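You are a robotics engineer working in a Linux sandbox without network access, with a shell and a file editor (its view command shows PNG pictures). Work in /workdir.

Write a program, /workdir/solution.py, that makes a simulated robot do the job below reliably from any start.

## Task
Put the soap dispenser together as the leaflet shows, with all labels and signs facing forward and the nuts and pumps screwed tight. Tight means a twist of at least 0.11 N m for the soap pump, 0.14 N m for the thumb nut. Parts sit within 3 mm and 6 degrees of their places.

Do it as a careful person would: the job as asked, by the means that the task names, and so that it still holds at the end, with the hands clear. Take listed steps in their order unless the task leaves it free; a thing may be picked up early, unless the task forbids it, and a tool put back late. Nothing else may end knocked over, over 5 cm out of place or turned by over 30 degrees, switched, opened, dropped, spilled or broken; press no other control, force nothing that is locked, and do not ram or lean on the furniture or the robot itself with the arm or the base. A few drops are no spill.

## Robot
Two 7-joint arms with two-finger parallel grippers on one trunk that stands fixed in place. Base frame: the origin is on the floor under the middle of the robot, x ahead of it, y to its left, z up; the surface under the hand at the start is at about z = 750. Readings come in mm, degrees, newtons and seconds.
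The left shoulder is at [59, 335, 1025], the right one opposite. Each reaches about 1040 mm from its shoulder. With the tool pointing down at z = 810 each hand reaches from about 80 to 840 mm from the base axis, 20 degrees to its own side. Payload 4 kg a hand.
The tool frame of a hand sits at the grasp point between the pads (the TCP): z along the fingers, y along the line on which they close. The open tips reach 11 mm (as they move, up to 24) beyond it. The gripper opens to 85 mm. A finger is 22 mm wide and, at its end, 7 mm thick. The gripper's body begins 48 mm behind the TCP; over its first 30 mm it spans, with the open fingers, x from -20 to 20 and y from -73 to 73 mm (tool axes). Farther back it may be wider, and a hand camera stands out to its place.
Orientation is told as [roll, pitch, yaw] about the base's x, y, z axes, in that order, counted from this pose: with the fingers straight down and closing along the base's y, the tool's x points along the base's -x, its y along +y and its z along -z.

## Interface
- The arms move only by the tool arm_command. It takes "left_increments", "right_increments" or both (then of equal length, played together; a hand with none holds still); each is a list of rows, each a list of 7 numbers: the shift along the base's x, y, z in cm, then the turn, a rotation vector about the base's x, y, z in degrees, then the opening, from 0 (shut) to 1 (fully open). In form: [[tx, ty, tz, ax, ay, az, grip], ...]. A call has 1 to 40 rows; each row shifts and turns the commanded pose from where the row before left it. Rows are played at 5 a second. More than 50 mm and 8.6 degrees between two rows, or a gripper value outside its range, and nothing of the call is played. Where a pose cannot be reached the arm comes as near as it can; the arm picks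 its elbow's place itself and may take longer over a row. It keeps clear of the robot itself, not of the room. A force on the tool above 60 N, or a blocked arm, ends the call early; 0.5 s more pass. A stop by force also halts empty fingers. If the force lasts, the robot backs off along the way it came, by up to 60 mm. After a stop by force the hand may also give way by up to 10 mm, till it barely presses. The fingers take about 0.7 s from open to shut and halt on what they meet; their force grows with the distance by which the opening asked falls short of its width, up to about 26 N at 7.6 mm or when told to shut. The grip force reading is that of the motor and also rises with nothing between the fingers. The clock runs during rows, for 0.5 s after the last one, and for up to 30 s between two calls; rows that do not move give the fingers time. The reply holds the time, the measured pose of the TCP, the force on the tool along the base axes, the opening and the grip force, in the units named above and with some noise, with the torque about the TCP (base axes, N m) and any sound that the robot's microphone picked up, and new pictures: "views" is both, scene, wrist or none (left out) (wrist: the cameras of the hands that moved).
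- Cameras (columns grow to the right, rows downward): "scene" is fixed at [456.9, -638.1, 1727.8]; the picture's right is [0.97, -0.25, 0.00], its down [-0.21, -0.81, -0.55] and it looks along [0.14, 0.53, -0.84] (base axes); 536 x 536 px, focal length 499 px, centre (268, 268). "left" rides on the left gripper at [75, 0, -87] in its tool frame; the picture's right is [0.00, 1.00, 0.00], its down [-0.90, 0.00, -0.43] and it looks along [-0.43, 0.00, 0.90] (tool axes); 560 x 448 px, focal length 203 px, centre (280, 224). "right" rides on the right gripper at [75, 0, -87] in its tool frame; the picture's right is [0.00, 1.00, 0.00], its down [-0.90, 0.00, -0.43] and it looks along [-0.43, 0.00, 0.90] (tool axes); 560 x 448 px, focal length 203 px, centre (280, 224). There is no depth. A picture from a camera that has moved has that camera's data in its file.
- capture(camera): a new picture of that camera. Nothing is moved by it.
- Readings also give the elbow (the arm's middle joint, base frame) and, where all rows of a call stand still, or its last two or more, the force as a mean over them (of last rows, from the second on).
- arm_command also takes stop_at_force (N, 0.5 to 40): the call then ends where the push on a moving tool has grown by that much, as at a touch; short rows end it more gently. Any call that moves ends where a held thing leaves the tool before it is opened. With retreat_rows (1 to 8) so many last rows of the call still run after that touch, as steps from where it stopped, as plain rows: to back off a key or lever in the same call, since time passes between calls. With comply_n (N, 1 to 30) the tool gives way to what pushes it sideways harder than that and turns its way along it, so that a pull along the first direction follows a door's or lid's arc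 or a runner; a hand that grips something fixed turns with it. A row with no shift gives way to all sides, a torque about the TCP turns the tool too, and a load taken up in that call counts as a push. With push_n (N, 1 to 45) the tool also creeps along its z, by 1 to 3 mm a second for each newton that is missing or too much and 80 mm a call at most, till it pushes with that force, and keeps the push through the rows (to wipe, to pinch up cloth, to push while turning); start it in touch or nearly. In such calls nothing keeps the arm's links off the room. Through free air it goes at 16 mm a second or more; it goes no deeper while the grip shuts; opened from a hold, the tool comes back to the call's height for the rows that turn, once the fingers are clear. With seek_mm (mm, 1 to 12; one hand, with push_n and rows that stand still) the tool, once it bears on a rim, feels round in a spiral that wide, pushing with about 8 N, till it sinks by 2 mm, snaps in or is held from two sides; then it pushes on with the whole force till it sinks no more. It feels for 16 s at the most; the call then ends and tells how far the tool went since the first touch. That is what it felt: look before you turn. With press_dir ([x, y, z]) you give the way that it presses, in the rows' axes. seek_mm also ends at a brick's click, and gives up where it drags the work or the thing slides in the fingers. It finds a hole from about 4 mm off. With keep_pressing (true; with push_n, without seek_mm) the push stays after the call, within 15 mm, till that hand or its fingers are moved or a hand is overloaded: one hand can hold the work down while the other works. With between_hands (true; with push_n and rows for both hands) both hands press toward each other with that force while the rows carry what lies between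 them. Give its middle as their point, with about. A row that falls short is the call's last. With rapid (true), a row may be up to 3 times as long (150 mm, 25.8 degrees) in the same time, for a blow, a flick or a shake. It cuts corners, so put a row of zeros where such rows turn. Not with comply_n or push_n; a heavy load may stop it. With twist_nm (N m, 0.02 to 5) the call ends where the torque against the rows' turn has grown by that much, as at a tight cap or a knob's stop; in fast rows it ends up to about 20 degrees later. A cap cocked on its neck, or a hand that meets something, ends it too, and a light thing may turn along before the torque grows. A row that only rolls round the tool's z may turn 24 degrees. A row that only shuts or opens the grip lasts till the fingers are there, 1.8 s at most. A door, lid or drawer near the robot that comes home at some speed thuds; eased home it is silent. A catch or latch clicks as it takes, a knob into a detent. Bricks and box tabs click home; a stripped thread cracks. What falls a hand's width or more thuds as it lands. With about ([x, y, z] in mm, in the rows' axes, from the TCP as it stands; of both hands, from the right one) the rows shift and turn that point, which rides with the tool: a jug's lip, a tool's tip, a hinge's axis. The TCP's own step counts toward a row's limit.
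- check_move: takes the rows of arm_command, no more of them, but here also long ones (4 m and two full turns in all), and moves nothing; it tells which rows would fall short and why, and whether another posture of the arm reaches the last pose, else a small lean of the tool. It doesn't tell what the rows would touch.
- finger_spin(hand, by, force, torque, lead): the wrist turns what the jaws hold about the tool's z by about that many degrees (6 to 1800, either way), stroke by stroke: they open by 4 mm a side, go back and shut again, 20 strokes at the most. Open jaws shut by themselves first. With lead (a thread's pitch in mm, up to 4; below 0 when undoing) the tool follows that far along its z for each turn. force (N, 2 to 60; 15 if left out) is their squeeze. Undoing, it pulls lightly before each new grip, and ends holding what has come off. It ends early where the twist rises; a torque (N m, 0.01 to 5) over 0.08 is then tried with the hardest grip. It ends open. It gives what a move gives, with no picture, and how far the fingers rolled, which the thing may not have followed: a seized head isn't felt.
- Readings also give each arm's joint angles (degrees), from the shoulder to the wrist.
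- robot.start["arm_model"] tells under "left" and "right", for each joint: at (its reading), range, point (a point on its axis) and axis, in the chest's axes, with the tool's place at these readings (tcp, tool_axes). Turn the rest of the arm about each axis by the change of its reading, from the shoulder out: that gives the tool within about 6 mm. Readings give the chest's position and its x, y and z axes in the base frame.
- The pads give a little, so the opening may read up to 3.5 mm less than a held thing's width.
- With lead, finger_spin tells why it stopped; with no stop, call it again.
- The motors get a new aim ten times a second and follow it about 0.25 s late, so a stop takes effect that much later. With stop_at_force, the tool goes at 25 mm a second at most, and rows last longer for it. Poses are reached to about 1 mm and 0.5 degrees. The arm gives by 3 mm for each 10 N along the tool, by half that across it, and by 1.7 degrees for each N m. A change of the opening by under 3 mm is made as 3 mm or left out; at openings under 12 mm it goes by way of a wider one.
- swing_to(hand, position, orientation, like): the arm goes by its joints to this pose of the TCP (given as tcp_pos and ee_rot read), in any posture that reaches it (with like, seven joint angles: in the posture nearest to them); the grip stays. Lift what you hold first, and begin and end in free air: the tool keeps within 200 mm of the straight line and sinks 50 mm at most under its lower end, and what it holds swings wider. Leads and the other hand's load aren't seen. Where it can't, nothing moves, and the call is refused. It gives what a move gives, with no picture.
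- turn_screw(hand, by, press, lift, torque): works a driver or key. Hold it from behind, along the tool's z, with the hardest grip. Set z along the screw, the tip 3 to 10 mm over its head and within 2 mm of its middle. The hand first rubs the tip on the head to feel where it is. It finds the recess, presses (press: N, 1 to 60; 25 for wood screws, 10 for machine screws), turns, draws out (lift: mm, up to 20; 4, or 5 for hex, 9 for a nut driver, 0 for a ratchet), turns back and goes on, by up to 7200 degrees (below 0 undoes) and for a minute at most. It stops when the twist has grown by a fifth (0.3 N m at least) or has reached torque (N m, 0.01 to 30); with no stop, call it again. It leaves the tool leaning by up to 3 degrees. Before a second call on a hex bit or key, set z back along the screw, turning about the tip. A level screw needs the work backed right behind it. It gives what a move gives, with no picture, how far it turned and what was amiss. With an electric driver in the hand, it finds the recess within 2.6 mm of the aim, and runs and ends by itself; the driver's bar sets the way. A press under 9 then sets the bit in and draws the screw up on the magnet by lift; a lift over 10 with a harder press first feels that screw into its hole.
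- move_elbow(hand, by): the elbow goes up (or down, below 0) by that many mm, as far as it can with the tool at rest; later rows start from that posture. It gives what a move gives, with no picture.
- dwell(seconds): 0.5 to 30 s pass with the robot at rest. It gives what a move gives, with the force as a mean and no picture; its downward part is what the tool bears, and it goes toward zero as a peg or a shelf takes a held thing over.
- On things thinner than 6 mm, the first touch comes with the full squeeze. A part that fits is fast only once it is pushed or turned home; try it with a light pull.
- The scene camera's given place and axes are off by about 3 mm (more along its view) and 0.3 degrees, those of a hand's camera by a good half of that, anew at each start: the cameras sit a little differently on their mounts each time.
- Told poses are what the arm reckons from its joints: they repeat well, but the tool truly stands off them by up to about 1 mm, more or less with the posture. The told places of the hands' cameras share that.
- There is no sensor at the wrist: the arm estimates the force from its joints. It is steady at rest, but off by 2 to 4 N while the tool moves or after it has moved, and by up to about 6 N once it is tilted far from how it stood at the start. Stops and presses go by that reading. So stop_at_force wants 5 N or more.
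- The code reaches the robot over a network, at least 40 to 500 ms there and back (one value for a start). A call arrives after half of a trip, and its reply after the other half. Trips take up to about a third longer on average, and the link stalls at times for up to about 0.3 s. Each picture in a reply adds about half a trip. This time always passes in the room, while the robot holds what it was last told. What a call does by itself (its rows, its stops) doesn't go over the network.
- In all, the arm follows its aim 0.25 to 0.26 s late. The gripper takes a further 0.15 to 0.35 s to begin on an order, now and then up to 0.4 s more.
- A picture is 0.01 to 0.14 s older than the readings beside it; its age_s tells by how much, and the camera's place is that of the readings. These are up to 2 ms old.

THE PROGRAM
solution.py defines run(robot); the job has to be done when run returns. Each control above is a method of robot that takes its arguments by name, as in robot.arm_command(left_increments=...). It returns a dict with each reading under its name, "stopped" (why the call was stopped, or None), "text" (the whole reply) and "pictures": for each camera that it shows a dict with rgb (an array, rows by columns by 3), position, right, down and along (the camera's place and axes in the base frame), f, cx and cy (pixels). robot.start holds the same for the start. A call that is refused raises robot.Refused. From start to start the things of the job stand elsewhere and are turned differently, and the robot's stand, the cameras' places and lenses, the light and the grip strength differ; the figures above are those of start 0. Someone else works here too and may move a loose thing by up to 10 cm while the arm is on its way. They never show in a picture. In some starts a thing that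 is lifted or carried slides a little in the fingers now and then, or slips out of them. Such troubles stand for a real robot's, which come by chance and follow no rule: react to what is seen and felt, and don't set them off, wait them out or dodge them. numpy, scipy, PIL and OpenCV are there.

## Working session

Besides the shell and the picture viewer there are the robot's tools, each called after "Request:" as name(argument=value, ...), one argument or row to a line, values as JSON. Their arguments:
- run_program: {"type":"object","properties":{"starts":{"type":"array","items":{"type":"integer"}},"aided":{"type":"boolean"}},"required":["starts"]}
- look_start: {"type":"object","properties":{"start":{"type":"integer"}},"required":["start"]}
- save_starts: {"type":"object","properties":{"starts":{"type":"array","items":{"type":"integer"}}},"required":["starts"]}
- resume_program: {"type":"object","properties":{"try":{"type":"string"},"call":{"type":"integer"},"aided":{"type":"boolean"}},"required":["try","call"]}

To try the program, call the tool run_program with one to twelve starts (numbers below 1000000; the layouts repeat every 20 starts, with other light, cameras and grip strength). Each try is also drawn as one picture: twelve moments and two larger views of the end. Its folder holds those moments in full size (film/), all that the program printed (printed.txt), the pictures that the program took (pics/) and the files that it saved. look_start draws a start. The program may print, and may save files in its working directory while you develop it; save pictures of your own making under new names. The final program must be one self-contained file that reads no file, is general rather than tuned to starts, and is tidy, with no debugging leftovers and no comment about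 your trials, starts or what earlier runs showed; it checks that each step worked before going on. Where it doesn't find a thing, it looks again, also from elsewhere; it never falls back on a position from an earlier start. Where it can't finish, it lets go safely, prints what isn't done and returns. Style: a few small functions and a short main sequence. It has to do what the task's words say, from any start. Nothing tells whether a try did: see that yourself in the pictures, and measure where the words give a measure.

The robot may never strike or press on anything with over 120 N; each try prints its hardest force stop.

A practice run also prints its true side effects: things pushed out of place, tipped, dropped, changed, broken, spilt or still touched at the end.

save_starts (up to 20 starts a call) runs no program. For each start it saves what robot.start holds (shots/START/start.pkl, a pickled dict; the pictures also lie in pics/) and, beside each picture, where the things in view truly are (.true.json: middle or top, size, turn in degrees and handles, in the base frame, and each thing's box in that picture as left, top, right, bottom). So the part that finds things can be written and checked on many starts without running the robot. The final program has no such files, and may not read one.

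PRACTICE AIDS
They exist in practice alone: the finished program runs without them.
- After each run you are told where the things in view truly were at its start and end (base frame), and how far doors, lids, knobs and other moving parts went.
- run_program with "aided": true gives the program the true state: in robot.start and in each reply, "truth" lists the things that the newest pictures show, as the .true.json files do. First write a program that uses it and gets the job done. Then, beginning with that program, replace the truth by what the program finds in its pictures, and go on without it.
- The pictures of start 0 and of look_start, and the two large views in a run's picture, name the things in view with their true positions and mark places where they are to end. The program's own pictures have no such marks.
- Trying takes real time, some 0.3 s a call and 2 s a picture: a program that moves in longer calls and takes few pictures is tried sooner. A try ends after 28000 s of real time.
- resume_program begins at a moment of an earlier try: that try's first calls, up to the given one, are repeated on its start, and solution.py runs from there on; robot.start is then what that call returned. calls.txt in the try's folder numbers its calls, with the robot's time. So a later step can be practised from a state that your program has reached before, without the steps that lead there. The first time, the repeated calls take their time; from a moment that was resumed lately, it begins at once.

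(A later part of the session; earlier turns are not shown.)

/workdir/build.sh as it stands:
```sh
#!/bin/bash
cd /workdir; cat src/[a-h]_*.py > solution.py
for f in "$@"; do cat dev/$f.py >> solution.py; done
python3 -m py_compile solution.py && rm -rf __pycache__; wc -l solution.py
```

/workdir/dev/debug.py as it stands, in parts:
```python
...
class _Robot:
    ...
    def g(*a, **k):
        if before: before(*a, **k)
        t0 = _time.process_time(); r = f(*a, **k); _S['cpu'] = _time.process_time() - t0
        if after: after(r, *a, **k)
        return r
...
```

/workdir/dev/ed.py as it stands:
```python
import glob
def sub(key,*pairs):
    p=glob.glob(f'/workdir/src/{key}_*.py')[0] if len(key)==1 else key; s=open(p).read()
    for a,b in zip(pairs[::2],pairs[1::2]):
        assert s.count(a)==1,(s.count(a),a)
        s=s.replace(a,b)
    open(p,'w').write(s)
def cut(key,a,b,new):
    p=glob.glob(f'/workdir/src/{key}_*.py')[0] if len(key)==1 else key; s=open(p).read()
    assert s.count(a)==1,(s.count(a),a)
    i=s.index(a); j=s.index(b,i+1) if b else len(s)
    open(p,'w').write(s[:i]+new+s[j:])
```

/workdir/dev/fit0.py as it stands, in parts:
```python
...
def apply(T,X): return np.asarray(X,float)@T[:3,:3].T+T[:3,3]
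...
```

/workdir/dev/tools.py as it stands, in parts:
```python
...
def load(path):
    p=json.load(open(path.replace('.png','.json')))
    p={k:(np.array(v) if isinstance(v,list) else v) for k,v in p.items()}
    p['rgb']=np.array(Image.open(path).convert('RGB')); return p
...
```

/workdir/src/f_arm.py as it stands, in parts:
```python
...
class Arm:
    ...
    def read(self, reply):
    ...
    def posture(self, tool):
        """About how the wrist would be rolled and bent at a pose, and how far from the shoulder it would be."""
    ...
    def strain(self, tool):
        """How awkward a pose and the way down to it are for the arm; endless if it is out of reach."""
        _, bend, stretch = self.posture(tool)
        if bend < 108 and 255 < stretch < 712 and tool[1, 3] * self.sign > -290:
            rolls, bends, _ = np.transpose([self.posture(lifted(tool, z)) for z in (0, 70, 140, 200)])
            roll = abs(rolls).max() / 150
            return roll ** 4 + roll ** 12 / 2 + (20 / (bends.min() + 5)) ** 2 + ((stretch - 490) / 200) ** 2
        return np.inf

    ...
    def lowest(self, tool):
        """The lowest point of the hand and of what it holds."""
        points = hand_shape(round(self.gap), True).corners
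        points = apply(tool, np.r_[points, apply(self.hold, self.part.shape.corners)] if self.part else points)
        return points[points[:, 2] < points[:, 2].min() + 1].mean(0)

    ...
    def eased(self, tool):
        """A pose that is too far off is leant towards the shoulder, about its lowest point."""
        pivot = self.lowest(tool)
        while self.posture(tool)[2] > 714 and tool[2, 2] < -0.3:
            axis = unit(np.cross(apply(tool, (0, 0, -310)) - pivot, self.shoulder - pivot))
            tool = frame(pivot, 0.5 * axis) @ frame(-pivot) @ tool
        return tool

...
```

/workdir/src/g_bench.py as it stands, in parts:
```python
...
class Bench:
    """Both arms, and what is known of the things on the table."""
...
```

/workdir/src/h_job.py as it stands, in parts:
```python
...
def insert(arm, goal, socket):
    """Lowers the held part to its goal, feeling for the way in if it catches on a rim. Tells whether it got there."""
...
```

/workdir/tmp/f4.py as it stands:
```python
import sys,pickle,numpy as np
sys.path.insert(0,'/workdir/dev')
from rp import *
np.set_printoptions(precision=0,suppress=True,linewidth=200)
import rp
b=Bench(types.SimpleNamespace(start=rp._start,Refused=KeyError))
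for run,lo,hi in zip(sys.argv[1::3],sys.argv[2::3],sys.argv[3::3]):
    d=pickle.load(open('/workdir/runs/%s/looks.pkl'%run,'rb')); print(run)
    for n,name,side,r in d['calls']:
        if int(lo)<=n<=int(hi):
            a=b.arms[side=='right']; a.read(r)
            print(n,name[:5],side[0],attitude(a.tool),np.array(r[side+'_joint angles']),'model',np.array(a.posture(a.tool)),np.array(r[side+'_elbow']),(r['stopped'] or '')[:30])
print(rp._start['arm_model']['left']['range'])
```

```bash
cd /workdir && ls -la data shots | head -40; ls shots/* | head -20; cat dev/off.py; ls tmp | head -80
```

```text
shots:
total 88
drwxr-xr-x 22 agent agent 4096 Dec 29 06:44 .
drwxr-xr-x  9 agent agent 4096 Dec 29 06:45 ..
drwxr-xr-x  3 agent agent 4096 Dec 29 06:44 0
drwxr-xr-x  3 agent agent 4096 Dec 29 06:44 1
drwxr-xr-x  3 agent agent 4096 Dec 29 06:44 10
drwxr-xr-x  3 agent agent 4096 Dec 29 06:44 11
drwxr-xr-x  3 agent agent 4096 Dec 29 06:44 12
drwxr-xr-x  3 agent agent 4096 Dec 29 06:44 13
drwxr-xr-x  3 agent agent 4096 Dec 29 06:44 14
drwxr-xr-x  3 agent agent 4096 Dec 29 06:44 15
drwxr-xr-x  3 agent agent 4096 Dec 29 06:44 16
drwxr-xr-x  3 agent agent 4096 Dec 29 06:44 17
drwxr-xr-x  3 agent agent 4096 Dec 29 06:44 18
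drwxr-xr-x  3 agent agent 4096 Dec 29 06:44 19
drwxr-xr-x  3 agent agent 4096 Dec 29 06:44 2
drwxr-xr-x  3 agent agent 4096 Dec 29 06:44 3
drwxr-xr-x  3 agent agent 4096 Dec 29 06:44 4
drwxr-xr-x  3 agent agent 4096 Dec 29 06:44 5
drwxr-xr-x  3 agent agent 4096 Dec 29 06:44 6
drwxr-xr-x  3 agent agent 4096 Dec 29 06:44 7
drwxr-xr-x  3 agent agent 4096 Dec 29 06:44 8
drwxr-xr-x  3 agent agent 4096 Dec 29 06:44 9
shots/0:
pics
start.pkl

shots/1:
pics
start.pkl

shots/10:
pics
start.pkl

shots/11:
pics
start.pkl

shots/12:
pics
start.pkl

"""offline helpers: exec the sources, load data"""
import sys,pickle,types,glob,json
import numpy as np, cv2
from PIL import Image
np.set_printoptions(precision=2,suppress=True,linewidth=170)
def source(parts,ns):
    for p in parts: exec(compile(open(glob.glob(f'/workdir/src/{p}_*.py')[0]).read(),p,'exec'),ns)
def mont(ims,cols,out='/workdir/tmp/a.png'):
    w=max(i.shape[1] for i in ims);h=max(i.shape[0] for i in ims)
    M=np.zeros((h*((len(ims)+cols-1)//cols),w*cols,3),np.uint8)
    for k,i in enumerate(ims): M[h*(k//cols):h*(k//cols)+i.shape[0],w*(k%cols):w*(k%cols)+i.shape[1]]=i
    Image.fromarray(M).save(out)
def crop(v,pts,size=340,pad=8,g=.8,dots=True,extra=None,label=None):
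    uv=v.pixels(pts); lo,hi=uv.min(0)-pad,uv.max(0)+pad; c=(lo+hi)/2; size=np.broadcast_to(size,2); s=(size/(hi-lo)).min()
    M=np.array([[-s,0,size[0]/2+c[0]*s],[0,-s,size[1]/2+c[1]*s]])
    im=(255*np.clip(cv2.warpAffine(v.rgb,M,tuple(int(x) for x in size),flags=cv2.INTER_CUBIC),0,1)**g).astype(np.uint8)
    for P,col in ((uv if dots else [],(255,0,0)),([] if extra is None else v.pixels(extra),(0,255,255))):
        for p in P: cv2.circle(im,tuple(((M[:,:2]@p+M[:,2])*16).astype(int).tolist()),14,col,-1,cv2.LINE_AA,4)
    if label: cv2.putText(im,label,(2,13),0,.45,(255,255,0))
    return im
class Start:
    def __init__(s,n,ns,tags=None,cal=True):
        Rot=ns['Rotation']; s.n=n; log=pickle.load(open(f'/workdir/data/{n}.pkl','rb')); s.views=[]; s.arms={}; seen={}
        for tag,r in log:
            for t in r.get('truth',[]):
                if not any(k==t['name'] and np.linalg.norm(np.subtract(u['centre'],t['centre']))<15 for (k,_),u in seen.items()): seen[t['name'],len(seen)]=t
            for side,p in r['pictures'].items():
                if side=='scene': continue
                tool=ns['frame'](r[side+'_tcp_pos'],Rot.from_euler('xyz',r[side+'_ee_rot'],degrees=True).as_rotvec(degrees=True))@ns['frame'](turn=(0,180,0))
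                a=s.arms.setdefault(side,types.SimpleNamespace(side=side,mount=ns['frame']((75,0,-87),Rot.from_euler('xyz',[-25.45,0,90],degrees=True).as_rotvec(degrees=True))))
                a.tool,a.gap=tool,r[side+'_finger_gap']
                if tags is None or tag in tags:
                    v=ns['View'](a,p); v.tag=tag; v.gap=a.gap; s.views.append(v)
        s.truth=list(seen.values())
        for h,a in s.arms.items():
            tab=ns['grid'](ns['steps'](330,600,10),ns['steps'](-200,150,10),[750]); V=s.v('survey',h)
            if V: a.white=np.median(np.concatenate([ns['sample'](v.rgb,v.pixels(tab[v.sees(tab,[])])[None])[0] for v in V]),0)
        try:
            M=pickle.load(open('/workdir/tmp/mounts.pkl','rb'))[n]; s.cal={h:m[0] for h,m in M.items()}; s.stand={h:m[1] for h,m in M.items()}
            if cal:
                for h,a in s.arms.items(): a.mount=s.cal[h]
        except FileNotFoundError: pass
    def t(s,name): return [t for t in s.truth if name in t['name']]
    def v(s,tag,side=None): return [v for v in s.views if v.tag in tag.split() and side in(None,v.arm.side)]
def dims(build,D,items,ns,free=None,sig=2.,reach=1.5,rounds=2):
    """items: (view,pose,others,fingers); build(D,view)->shape. Returns updated D."""
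    D=dict(D); free=free or list(D); apply=ns['apply']; inv=np.linalg.inv; D0=dict(D)
    for _ in range(rounds):
        R=[];M=[];W=[]; cache={}
        for v,pose,others,fingers in items:
            def sh(k):
                key=(k,None if fingers else v.gap)
                if key not in cache: cache[key]=build({**D,**({k:D[k]+1e-4} if k else {})},v)
                return cache[key]
            eye=apply(inv(pose),v.camera[:3,3])
            def raw(s):
                p,a,o,r=np.split(s.edges,[3,6,9],1); n=ns['unit'](np.cross(a,p-eye))*np.sign(r); return p+n*abs(r),a,(n*o).sum(1)>=.69*np.linalg.norm(o,axis=1)
            p,a,ok=raw(sh(None)); ok&=~sh(None).hides(eye,p,-.3); ok&=v.sees(apply(pose,p),others,fingers)
            if ok.sum()<4: continue
            m,w,g=v.match(apply(pose,p[ok]),a[ok]@pose[:3,:3].T,reach); g=g@pose[:3,:3]
            R.append(np.array([(((raw(sh(k))[0]-p)[ok]*g).sum(1)*1e4 if len(sh(k).edges)==len(p) else 0*m) for k in free]).T); M.append(m); W.append(w*.1)
        R,M,W=map(np.concatenate,(R,M,W))
        st=ns['solve'](R,M,W,reach,np.array([D[k]-D0[k] for k in free]),[sig]*len(free))
        for k,d in zip(free,st): D[k]+=d
    print(' '.join(f'{k}={D[k]:.2f}' for k in free),'| med',np.median(abs(M[W>.05])).round(3),len(M))
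    return D
DH.pkl
P0.pkl
a.png
b.png
c.png
c1.py
c2.py
c3.py
c4.py
c5.py
c6.py
d1.py
d2.py
d3.py
d4.py
d4_11.pkl
d4_2.pkl
d5.py
d6.py
debug.txt
e.py
e1.py
e2.py
e3.py
e4.py
e5.py
e6.py
e7.py
e7b.py
ed1.py
ed2.py
ed3.py
f1.py
f1.txt
f2.py
f2.txt
f2a.txt
f2b.txt
f3.py
f4.py
f5.py
f5a.npy
f5b.npy
f6.py
g1.py
g2.py
h1.py
k1.py
k10.py
k11.py
k12.py
k13.py
k14.py
k2.py
k3.py
k4.py
k5.py
k6.py
k7.py
k8.py
k9.py
lay.py
m.py
mont.py
mounts.pkl
n1.txt
n2.txt
o1
o2
p1.pkl
p1.py
p2.pkl
p2.py
p3.py
q.py
r1.py
s0.png
scenes0.png
scenes12.png
scenes18.pngls: cannot access 'data': No such file or directory
```

```bash
cd /workdir && sed -i "s#^_start=.*#_start=pickle.load(open('/workdir/shots/0/start.pkl','rb'))#" dev/rp.py && python3 tmp/f4.py 048_start8 714 717 048_start8 558 561 048_start9 921 924 048_start14 534 537 048_start14 805 808 048_start10 850 852; diff <(cat src/[a-h]_*.py dev/debug.py dev/drop.py) solution.py && echo same
```

```text
048_start8
714 arm_c l [478. 235. 780.   6.  45. 172.] [  8.  69.  -7.  57.   2. 100.  -6.] model [  7. 101. 651.] [ 449.  281. 1178.] 
715 arm_c l [478. 235. 794.   6.  45. 172.] [  8.  68.  -7.  57.   2. 101.  -6.] model [  8. 101. 650.] [ 446.  282. 1186.] 
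716 arm_c l [478. 236. 954.   6.  44. 172.] [ 10.  55.  -2.  52.  -2. 118.  -4.] model [  9. 118. 665.] [ 401.  274. 1265.] 
717 arm_c l [479. 236. 959.   6.  44. 172.] [ 10.  55.  -2.  52.  -2. 118.  -4.] model [  9. 118. 665.] [ 399.  275. 1268.] 
048_start8
558 arm_c r [ 409.  270.  975.    0.  -60. -180.] [  89.   52.   14.   68.   56.   64. -109.] model [-114.   75.  620.] [  73.    4. 1281.] 
559 arm_c r [ 408.  270.  975.    0.  -60. -180.] [  89.   52.   14.   68.   56.   64. -109.] model [-114.   75.  620.] [  73.    4. 1281.] 
560 arm_c r [ 407.  270.  975.    0.  -60. -180.] [  89.   52.   14.   68.   56.   64. -109.] model [-114.   75.  619.] [  72.    3. 1282.] 
561 arm_c r [ 407.  270.  906.    0.  -60. -180.] [  74.   59.  -17.   69.   81.   76. -123.] model [-121.   72.  611.] [ 163.   15. 1243.] 
048_start9
921 arm_c l [598. 177. 782. -41.  18.  67.] [-20.  71. -37.  63.  -6.  71. 116.] model [-131.   76.  628.] [ 432.  471. 1162.] 
922 arm_c l [598. 177. 795. -41.  18.  67.] [-20.  70. -37.  63.  -6.  72. 115.] model [-130.   77.  628.] [ 429.  471. 1171.] 
923 arm_c l [598. 177. 974. -41.  18.  67.] [-19.  57. -39.  56. -11.  88. 106.] model [-118.   93.  650.] [ 387.  452. 1260.] 
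924 arm_c l [518. 174. 994.  -6.  36. 170.] [  6.  55. -17.  42.  -3. 117. -10.] model [  8. 118. 689.] [ 401.  302. 1269.] 
048_start14
534 arm_c l [501.  74. 774. -23.  39.  31.] [  5.  70. -18.  57. -15.  86. 137.] model [-141.   88.  648.] [ 454.  299. 1170.] 
535 arm_c l [501.  74. 788. -23.  39.  31.] [  5.  69. -18.  58. -15.  87. 137.] model [-141.   89.  647.] [ 450.  300. 1179.] 
536 arm_c l [501.  74. 973. -23.  38.  31.] [  5.  56. -20.  50. -18. 105. 127.] model [-131.  107.  668.] [ 405.  304. 1264.] 
537 arm_c l [502. 147. 996. -12.  41. 105.] [  1.  58. -32.  42.  -2. 117.  47.] model [-56. 119. 687.] [ 415.  329. 1250.] 
048_start14
805 arm_c l [584. 181. 782. -45.   0.  90.] [-28.  63. -35.  88. -20.  43. 114.] model [-134.   53.  530.] [ 388.  508. 1220.] 
806 arm_c l [584. 180. 796. -45.   0.  90.] [-28.  61. -36.  88. -20.  44. 113.] model [-132.   54.  529.] [ 382.  506. 1230.] 
807 arm_c l [584. 180. 975. -45.   0.  90.] [-29.  44. -38.  82. -22.  62. 100.] model [-112.   69.  556.] [ 311.  475. 1330.] 
808 arm_c l [516. 216. 991.  -7.  37. 166.] [ -1.  55. -25.  44.   2. 117.  -6.] model [  0. 118. 683.] [ 404.  343. 1267.] 
048_start10
850 arm_c l [ 345. -168.  983.    0.  -24.    1.] [ 48.  41. -46.  76.  54.  78.  79.] model [-91.  68. 582.] [ 249.  133. 1345.] 
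851 arm_c l [ 348. -168.  984.    0.  -18.    1.] [ 44.  42. -49.  72.  49.  80.  84.] model [-98.  70. 597.] [ 266.  139. 1338.] 
852 arm_c l [ 348. -168.  836.    0.  -18.    1.] [ 46.  52. -43.  84.  58.  63.  72.] model [-88.  51. 551.] [ 295.  100. 1288.] stopped in row 34 (left hand):
[[-175.0, 175.0], [-126.0, 126.0], [-175.0, 175.0], [2.0, 145.0], [-175.0, 175.0], [-117.0, 117.0], [-175.0, 175.0]]
same
```

```bash
cd /workdir && python3 - <<'EOF'
import sys; sys.path.insert(0,'dev')
from ed import *
sub('f', '''        """A pose that is too far off is leant towards the shoulder, about its lowest point."""
        pivot = self.lowest(tool)
        while self.posture(tool)[2] > 714 and tool[2, 2] < -0.3:
''', '''        """A pose that bends the wrist too much or is too far off is leant towards the shoulder, about its lowest point."""
        pivot = self.lowest(tool)
        while np.greater(self.posture(tool)[1:], (111, 714)).any() and tool[2, 2] < -0.3:
''',
'''        if bend < 108 and 255 < stretch < 712 and tool[1, 3] * self.sign > -290:
''', '''        gap = norm(apply(tool, (0, 0, -310)) - self.shoulder * (1, -1, 1))
        if bend < 108 and 255 < stretch < 712 and gap > 220 and tool[1, 3] * self.sign > -290:
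''')
EOF
cat > tmp/h2.py <<'EOF'
import sys,pickle,numpy as np,glob
sys.path.insert(0,'/workdir/dev')
from rp import *
import rp
b=Bench(types.SimpleNamespace(start=rp._start,Refused=KeyError))
G=[];B=[]
for run in glob.glob('/workdir/runs/04[2378]*/looks.pkl'):
    for n,name,side,r in pickle.load(open(run,'rb'))['calls']:
        a=b.arms[side=='right']; a.read(r); G.append((norm(apply(a.tool,(0,0,-310))-a.shoulder*(1,-1,1)),run[14:25],n,(r['stopped'] or '')[60:140])); B.append((a.posture(a.tool)[1],a.joints[5]))
G.sort(); print(*G[:25],sep='\n'); print(np.percentile([g[0] for g in G],[0.1,0.5,1,2]))
B=np.array(B); m=B[:,0]>100; print(m.sum(),np.percentile(B[m,1]-B[m,0],[1,10,50,90,99])); m=B[:,1]>105; print(m.sum(),np.percentile(B[m,1]-B[m,0],[1,10,50,90,99]))
EOF
python3 tmp/h2.py
```

```text
(np.float64(109.03532303112966), '048_start8/', 561, '')
(np.float64(120.13435651673863), '047_start1/', 751, '')
(np.float64(142.63411847295782), '047_start1/', 748, '')
(np.float64(143.17050578420466), '047_start1/', 750, '')
(np.float64(143.18565826938726), '047_start1/', 752, '')
(np.float64(143.24388613722812), '047_start1/', 749, '')
(np.float64(145.92947778325293), '048_start12', 729, '')
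(np.float64(146.332786246718), '048_start12', 730, '')
(np.float64(146.86718008218003), '048_start8/', 559, '')
(np.float64(146.92219033542446), '048_start8/', 558, '')
(np.float64(147.02061819296338), '048_start8/', 560, '')
(np.float64(147.21022140815535), '048_start12', 728, '')
(np.float64(147.44898047330267), '048_start8/', 562, '')
(np.float64(150.19720224815785), '048_start12', 726, '')
(np.float64(150.28540965370394), '048_start12', 727, '')
(np.float64(153.24827552268727), '043_start64', 70, '')
(np.float64(153.29705690828908), '043_start64', 69, '')
(np.float64(153.3975376196432), '043_start64', 84, '')
(np.float64(153.4593723013132), '043_start64', 83, '')
(np.float64(153.46154205302113), '043_start64', 63, '')
(np.float64(153.5512362902288), '043_start64', 62, '')
(np.float64(153.9947604010639), '043_start64', 91, '')
(np.float64(154.11530438266698), '043_start64', 90, '')
(np.float64(154.2924344252374), '043_start64', 55, '')
(np.float64(154.35909069185016), '043_start64', 56, '')
[154.89 188.63 243.07 312.31]
306 [-14.76  -3.74  -0.85   0.07   2.81]
117 [-3.82 -1.61 -0.57  0.28  4.4 ]
```

```bash
cd /workdir && python3 - <<'EOF'
import sys; sys.path.insert(0,'dev')
from ed import *
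sub('f', '''        gap = norm(apply(tool, (0, 0, -310)) - self.shoulder * (1, -1, 1))
        if bend < 108 and 255 < stretch < 712 and gap > 220 and tool[1, 3] * self.sign > -290:
''', '''        to_other_shoulder = norm(apply(tool, (0, 0, -310)) - self.shoulder * (1, -1, 1))
        if bend < 108 and 255 < stretch < 712 and to_other_shoulder > 150 and tool[1, 3] * self.sign > -290:
''')
EOF
python3 tmp/f4.py 043_start64 55 56 048_start12 726 727; awk '/===== body wash pump/{p=1} /===== shampoo sign/{p=0} p' runs/048_start11/debug.txt | grep -E "=====|DROP|PLAN|DRAG|TROUBLE|SURVEY|find body wash pump" | cut -c1-170 | head -30; grep -n "slipped" -B4 runs/048_start9/debug.txt | grep -A4 -B4 "left the tool" | cut -c1-200
```

```text
043_start64
55 arm_c r [446. 125. 895. -29. -69. -23.] [84. 63.  9. 77. 65. 80. 42.] model [ 39.  91. 587.] [ 107.   43. 1214.] 
56 arm_c r [446. 125. 895. -29. -69. -22.] [84. 63.  9. 77. 65. 80. 42.] model [ 39.  91. 587.] [ 107.   43. 1215.] 
048_start12
726 arm_c r [315. 196. 822.   0. -42.   0.] [ 68.  55. -30.  88.  76.  70.  46.] model [ 52.  58. 534.] [ 196.  -15. 1269.] 
727 arm_c r [315. 196. 822.   0. -42.   0.] [ 68.  55. -30.  88.  76.  70.  46.] model [ 52.  58. 534.] [ 196.  -15. 1268.] 
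[[-175.0, 175.0], [-126.0, 126.0], [-175.0, 175.0], [2.0, 145.0], [-175.0, 175.0], [-117.0, 117.0], [-175.0, 175.0]]
[394 1172s] ===== body wash pump
[398 1191s]   find body wash pump 2 v True q 0.64/0.64 n1 485.1,-323.1,868.1 y-102.2 t0.0 ERR [0.8 0.5 0.1] y1 T0 0.2s
[398 1191s] PLAN body wash pump right grip [ -0.    0.   25.6  -0.   -0.  -60. ] to stand 70.0,16.0,138.0 y0.0 t0.0 rolls 8 -70 1.5s
[409 1218s] DROP body wash pump 371.0,-215.2,1049.4 y-122.3 t0.5
[410 1220s] TROUBLE it slipped out of the fingers @ _dropping<follow<travel<look_from<home_in<put<advance<persist
[412 1224s] SURVEY
[428 1257s]   find body wash pump 6 v False q 0.11/0.32 n40 None  15.7s
[432 1288s]   find body wash pump 2 v False q 0.09/0.19 n40 None  9.5s
[436 1310s]   find body wash pump 2 v False q 0.06/0.24 n40 None  9.4s
[440 1333s]   find body wash pump 2 v False q 0.08/0.17 n40 None  9.3s
[444 1356s]   find body wash pump 2 v False q 0.06/0.24 n40 None  9.9s
[448 1379s]   find body wash pump 2 v False q 0.21/0.24 n40 None  8.6s
[452 1400s]   find body wash pump 2 v True q -0.00/0.44 n40 490.7,-291.9,799.5 y-120.1 t180.0 ERR [ 162.2 -214.6  -35.5] y22 T0 9.9s
[456 1421s]   find body wash pump 2 v False q 0.00/0.13 n33 490.7,-291.9,799.5 y-120.1 t180.0 ERR [ 162.2 -214.6  -35.5] y22 T0 9.1s
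[462 1445s]   find body wash pump 2 v False q -0.00/0.27 n40 None  8.9s
[466 1466s]   find body wash pump 2 v False q -0.00/0.15 n40 None  8.7s
[470 1487s]   find body wash pump 2 v False q -0.00/0.31 n40 None  8.1s
[474 1508s]   find body wash pump 2 v False q -0.00/0.29 n40 None  9.4s
[478 1530s]   find body wash pump 2 v False q -0.00/0.17 n40 None  8.2s
[482 1550s]   find body wash pump 2 v False q -0.00/0.24 n40 None  8.9s
[482 1550s] TROUBLE it is nowhere to be seen @ locate<advance<persist<assemble<run<run<<module>
[482 1550s] SURVEY
[496 1589s]   find body wash pump 6 v False q 0.11/0.29 n40 None  16.4s
[500 1620s]   find body wash pump 2 v False q 0.08/0.19 n40 None  9.4s
[504 1642s]   find body wash pump 2 v False q 0.08/0.23 n40 None  9.7s
[508 1665s]   find body wash pump 2 v False q 0.07/0.38 n40 None  9.5s
[512 1687s]   find body wash pump 2 v False q 0.06/0.32 n40 None  9.7s
[516 1710s]   find body wash pump 2 v False q 0.27/0.34 n40 None  9.2s
[520 1732s]   find body wash pump 2 v False q -0.00/0.24 n40 None  8.9s
[526 1757s]   find body wash pump 2 v False q -0.00/0.23 n40 None  8.5s
--
391-[305 799s]  look r 448.9,-414.4,802.5 lean 0,0 yaw 170 roll 5/-13
392-[305 799s]   find right thumb nut 2 v True q 0.85/0.85 n1 449.3,-413.7,751.9 y-0.4 t0.0 ERR [-0.7  0.3  1.9] y53 T0 0.1s
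393-[308 803s]  picked right thumb nut r 449.2,-413.7,786.1 lean -0,-0 yaw 170 roll 5/-15 gap 22.1
394-[309 805s]    > arm_command r stopped in row 4 (right hand): the held thing left the tool; the commanded pose is now the measured  [449.0, -413.9, 902.4] F [0.9, -0.4, -0.6] [-0.24, 0.29, -0.14] g
395:[309 805s] TROUBLE it slipped out of the fingers @ read<play<_dropping<follow<rise<look_from<home_in<put
--
506-[397 1031s]   find pump board 2 v True q 0.80/0.80 n1 583.6,-422.9,750.0 y-94.7 t0.0 ERR [-1.4  0.1  0. ] y0 T0 0.1s
507-[400 1041s]  picked shampoo pump r 629.4,-356.8,1002.5 lean 0,-0 yaw 176 roll -4/-6 gap 32.0
--
--
712-[556 1546s]   find pump board 1 v True q 0.80/0.80 n1 583.3,-423.1,750.0 y-94.7 t0.0 ERR [-1.7 -0.1  0. ] y0 T0 0.0s
713-[559 1555s]  look r 539.6,-316.0,845.3 lean -3,-12 yaw -96 roll 62/57
714-[559 1555s]   find pump board 2 v True q 0.76/0.76 n1 583.0,-422.7,750.0 y-95.0 t0.0 ERR [-2.   0.3  0. ] y-0 T0 0.1s
715-[562 1562s]    > arm_command r stopped in row 10 (right hand): the held thing left the tool; the commanded pose is now the measured [539.7, -316.2, 849.2] F [-0.2, 1.3, 0.2] [-0.2, 0.14, -0.24] ga
716:[562 1562s] TROUBLE it slipped out of the fingers @ read<play<_dropping<follow<pick<advance<persist
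--
823-[659 1864s]  look r 491.3,-195.2,983.0 lean 11,21 yaw 151 roll -32/-40 held ERR [-0.7  0.  -0.3] y0 T0
824-[659 1864s]   find stand 1 v True q 0.75/0.75 n1 488.3,-114.8,750.0 y60.9 t0.0 ERR [ 0.3 -1.8  0.5] y-0 T0 0.1s
--
--
1048-[856 2393s]  look l 561.9,120.9,801.0 lean 0,-0 yaw -129 roll 65/82
1049-[856 2393s]   find refill board 2 v True q 0.78/0.78 n1 555.3,170.0,750.0 y-90.0 t0.0 ERR [ 0.3 -1.   0. ] y0 T0 0.1s
1050-[859 2398s]  picked conditioner sign l 562.1,120.9,797.2 lean -0,-0 yaw -129 roll 65/82 gap 28.1
1051-[861 2401s]    > arm_command l stopped in row 10 (left hand): the held thing left the tool; the commanded pose is now the measured  heard: thud [573.6, 187.9, 976.6] F [-0.3, -3.1, -0.3] [0.5, -0
1052:[861 2401s] TROUBLE it slipped out of the fingers @ read<play<_dropping<follow<travel<look_from<home_in<put
--
1149-[948 2668s]   find refill board 2 v True q 0.74/0.74 n1 555.0,170.1,750.0 y-90.0 t0.0 ERR [ 0.  -0.9  0. ] y-0 T0 0.1s
1150-[951 2673s]  picked body wash sign r 473.4,242.2,805.0 lean 0,-24 yaw -0 roll 92/98 gap 52.1
```

```bash
cd /workdir && ./build.sh debug; rm -rf tmp/src_v6; cp -r src tmp/src_v6
```

```text
1425 solution.py
```

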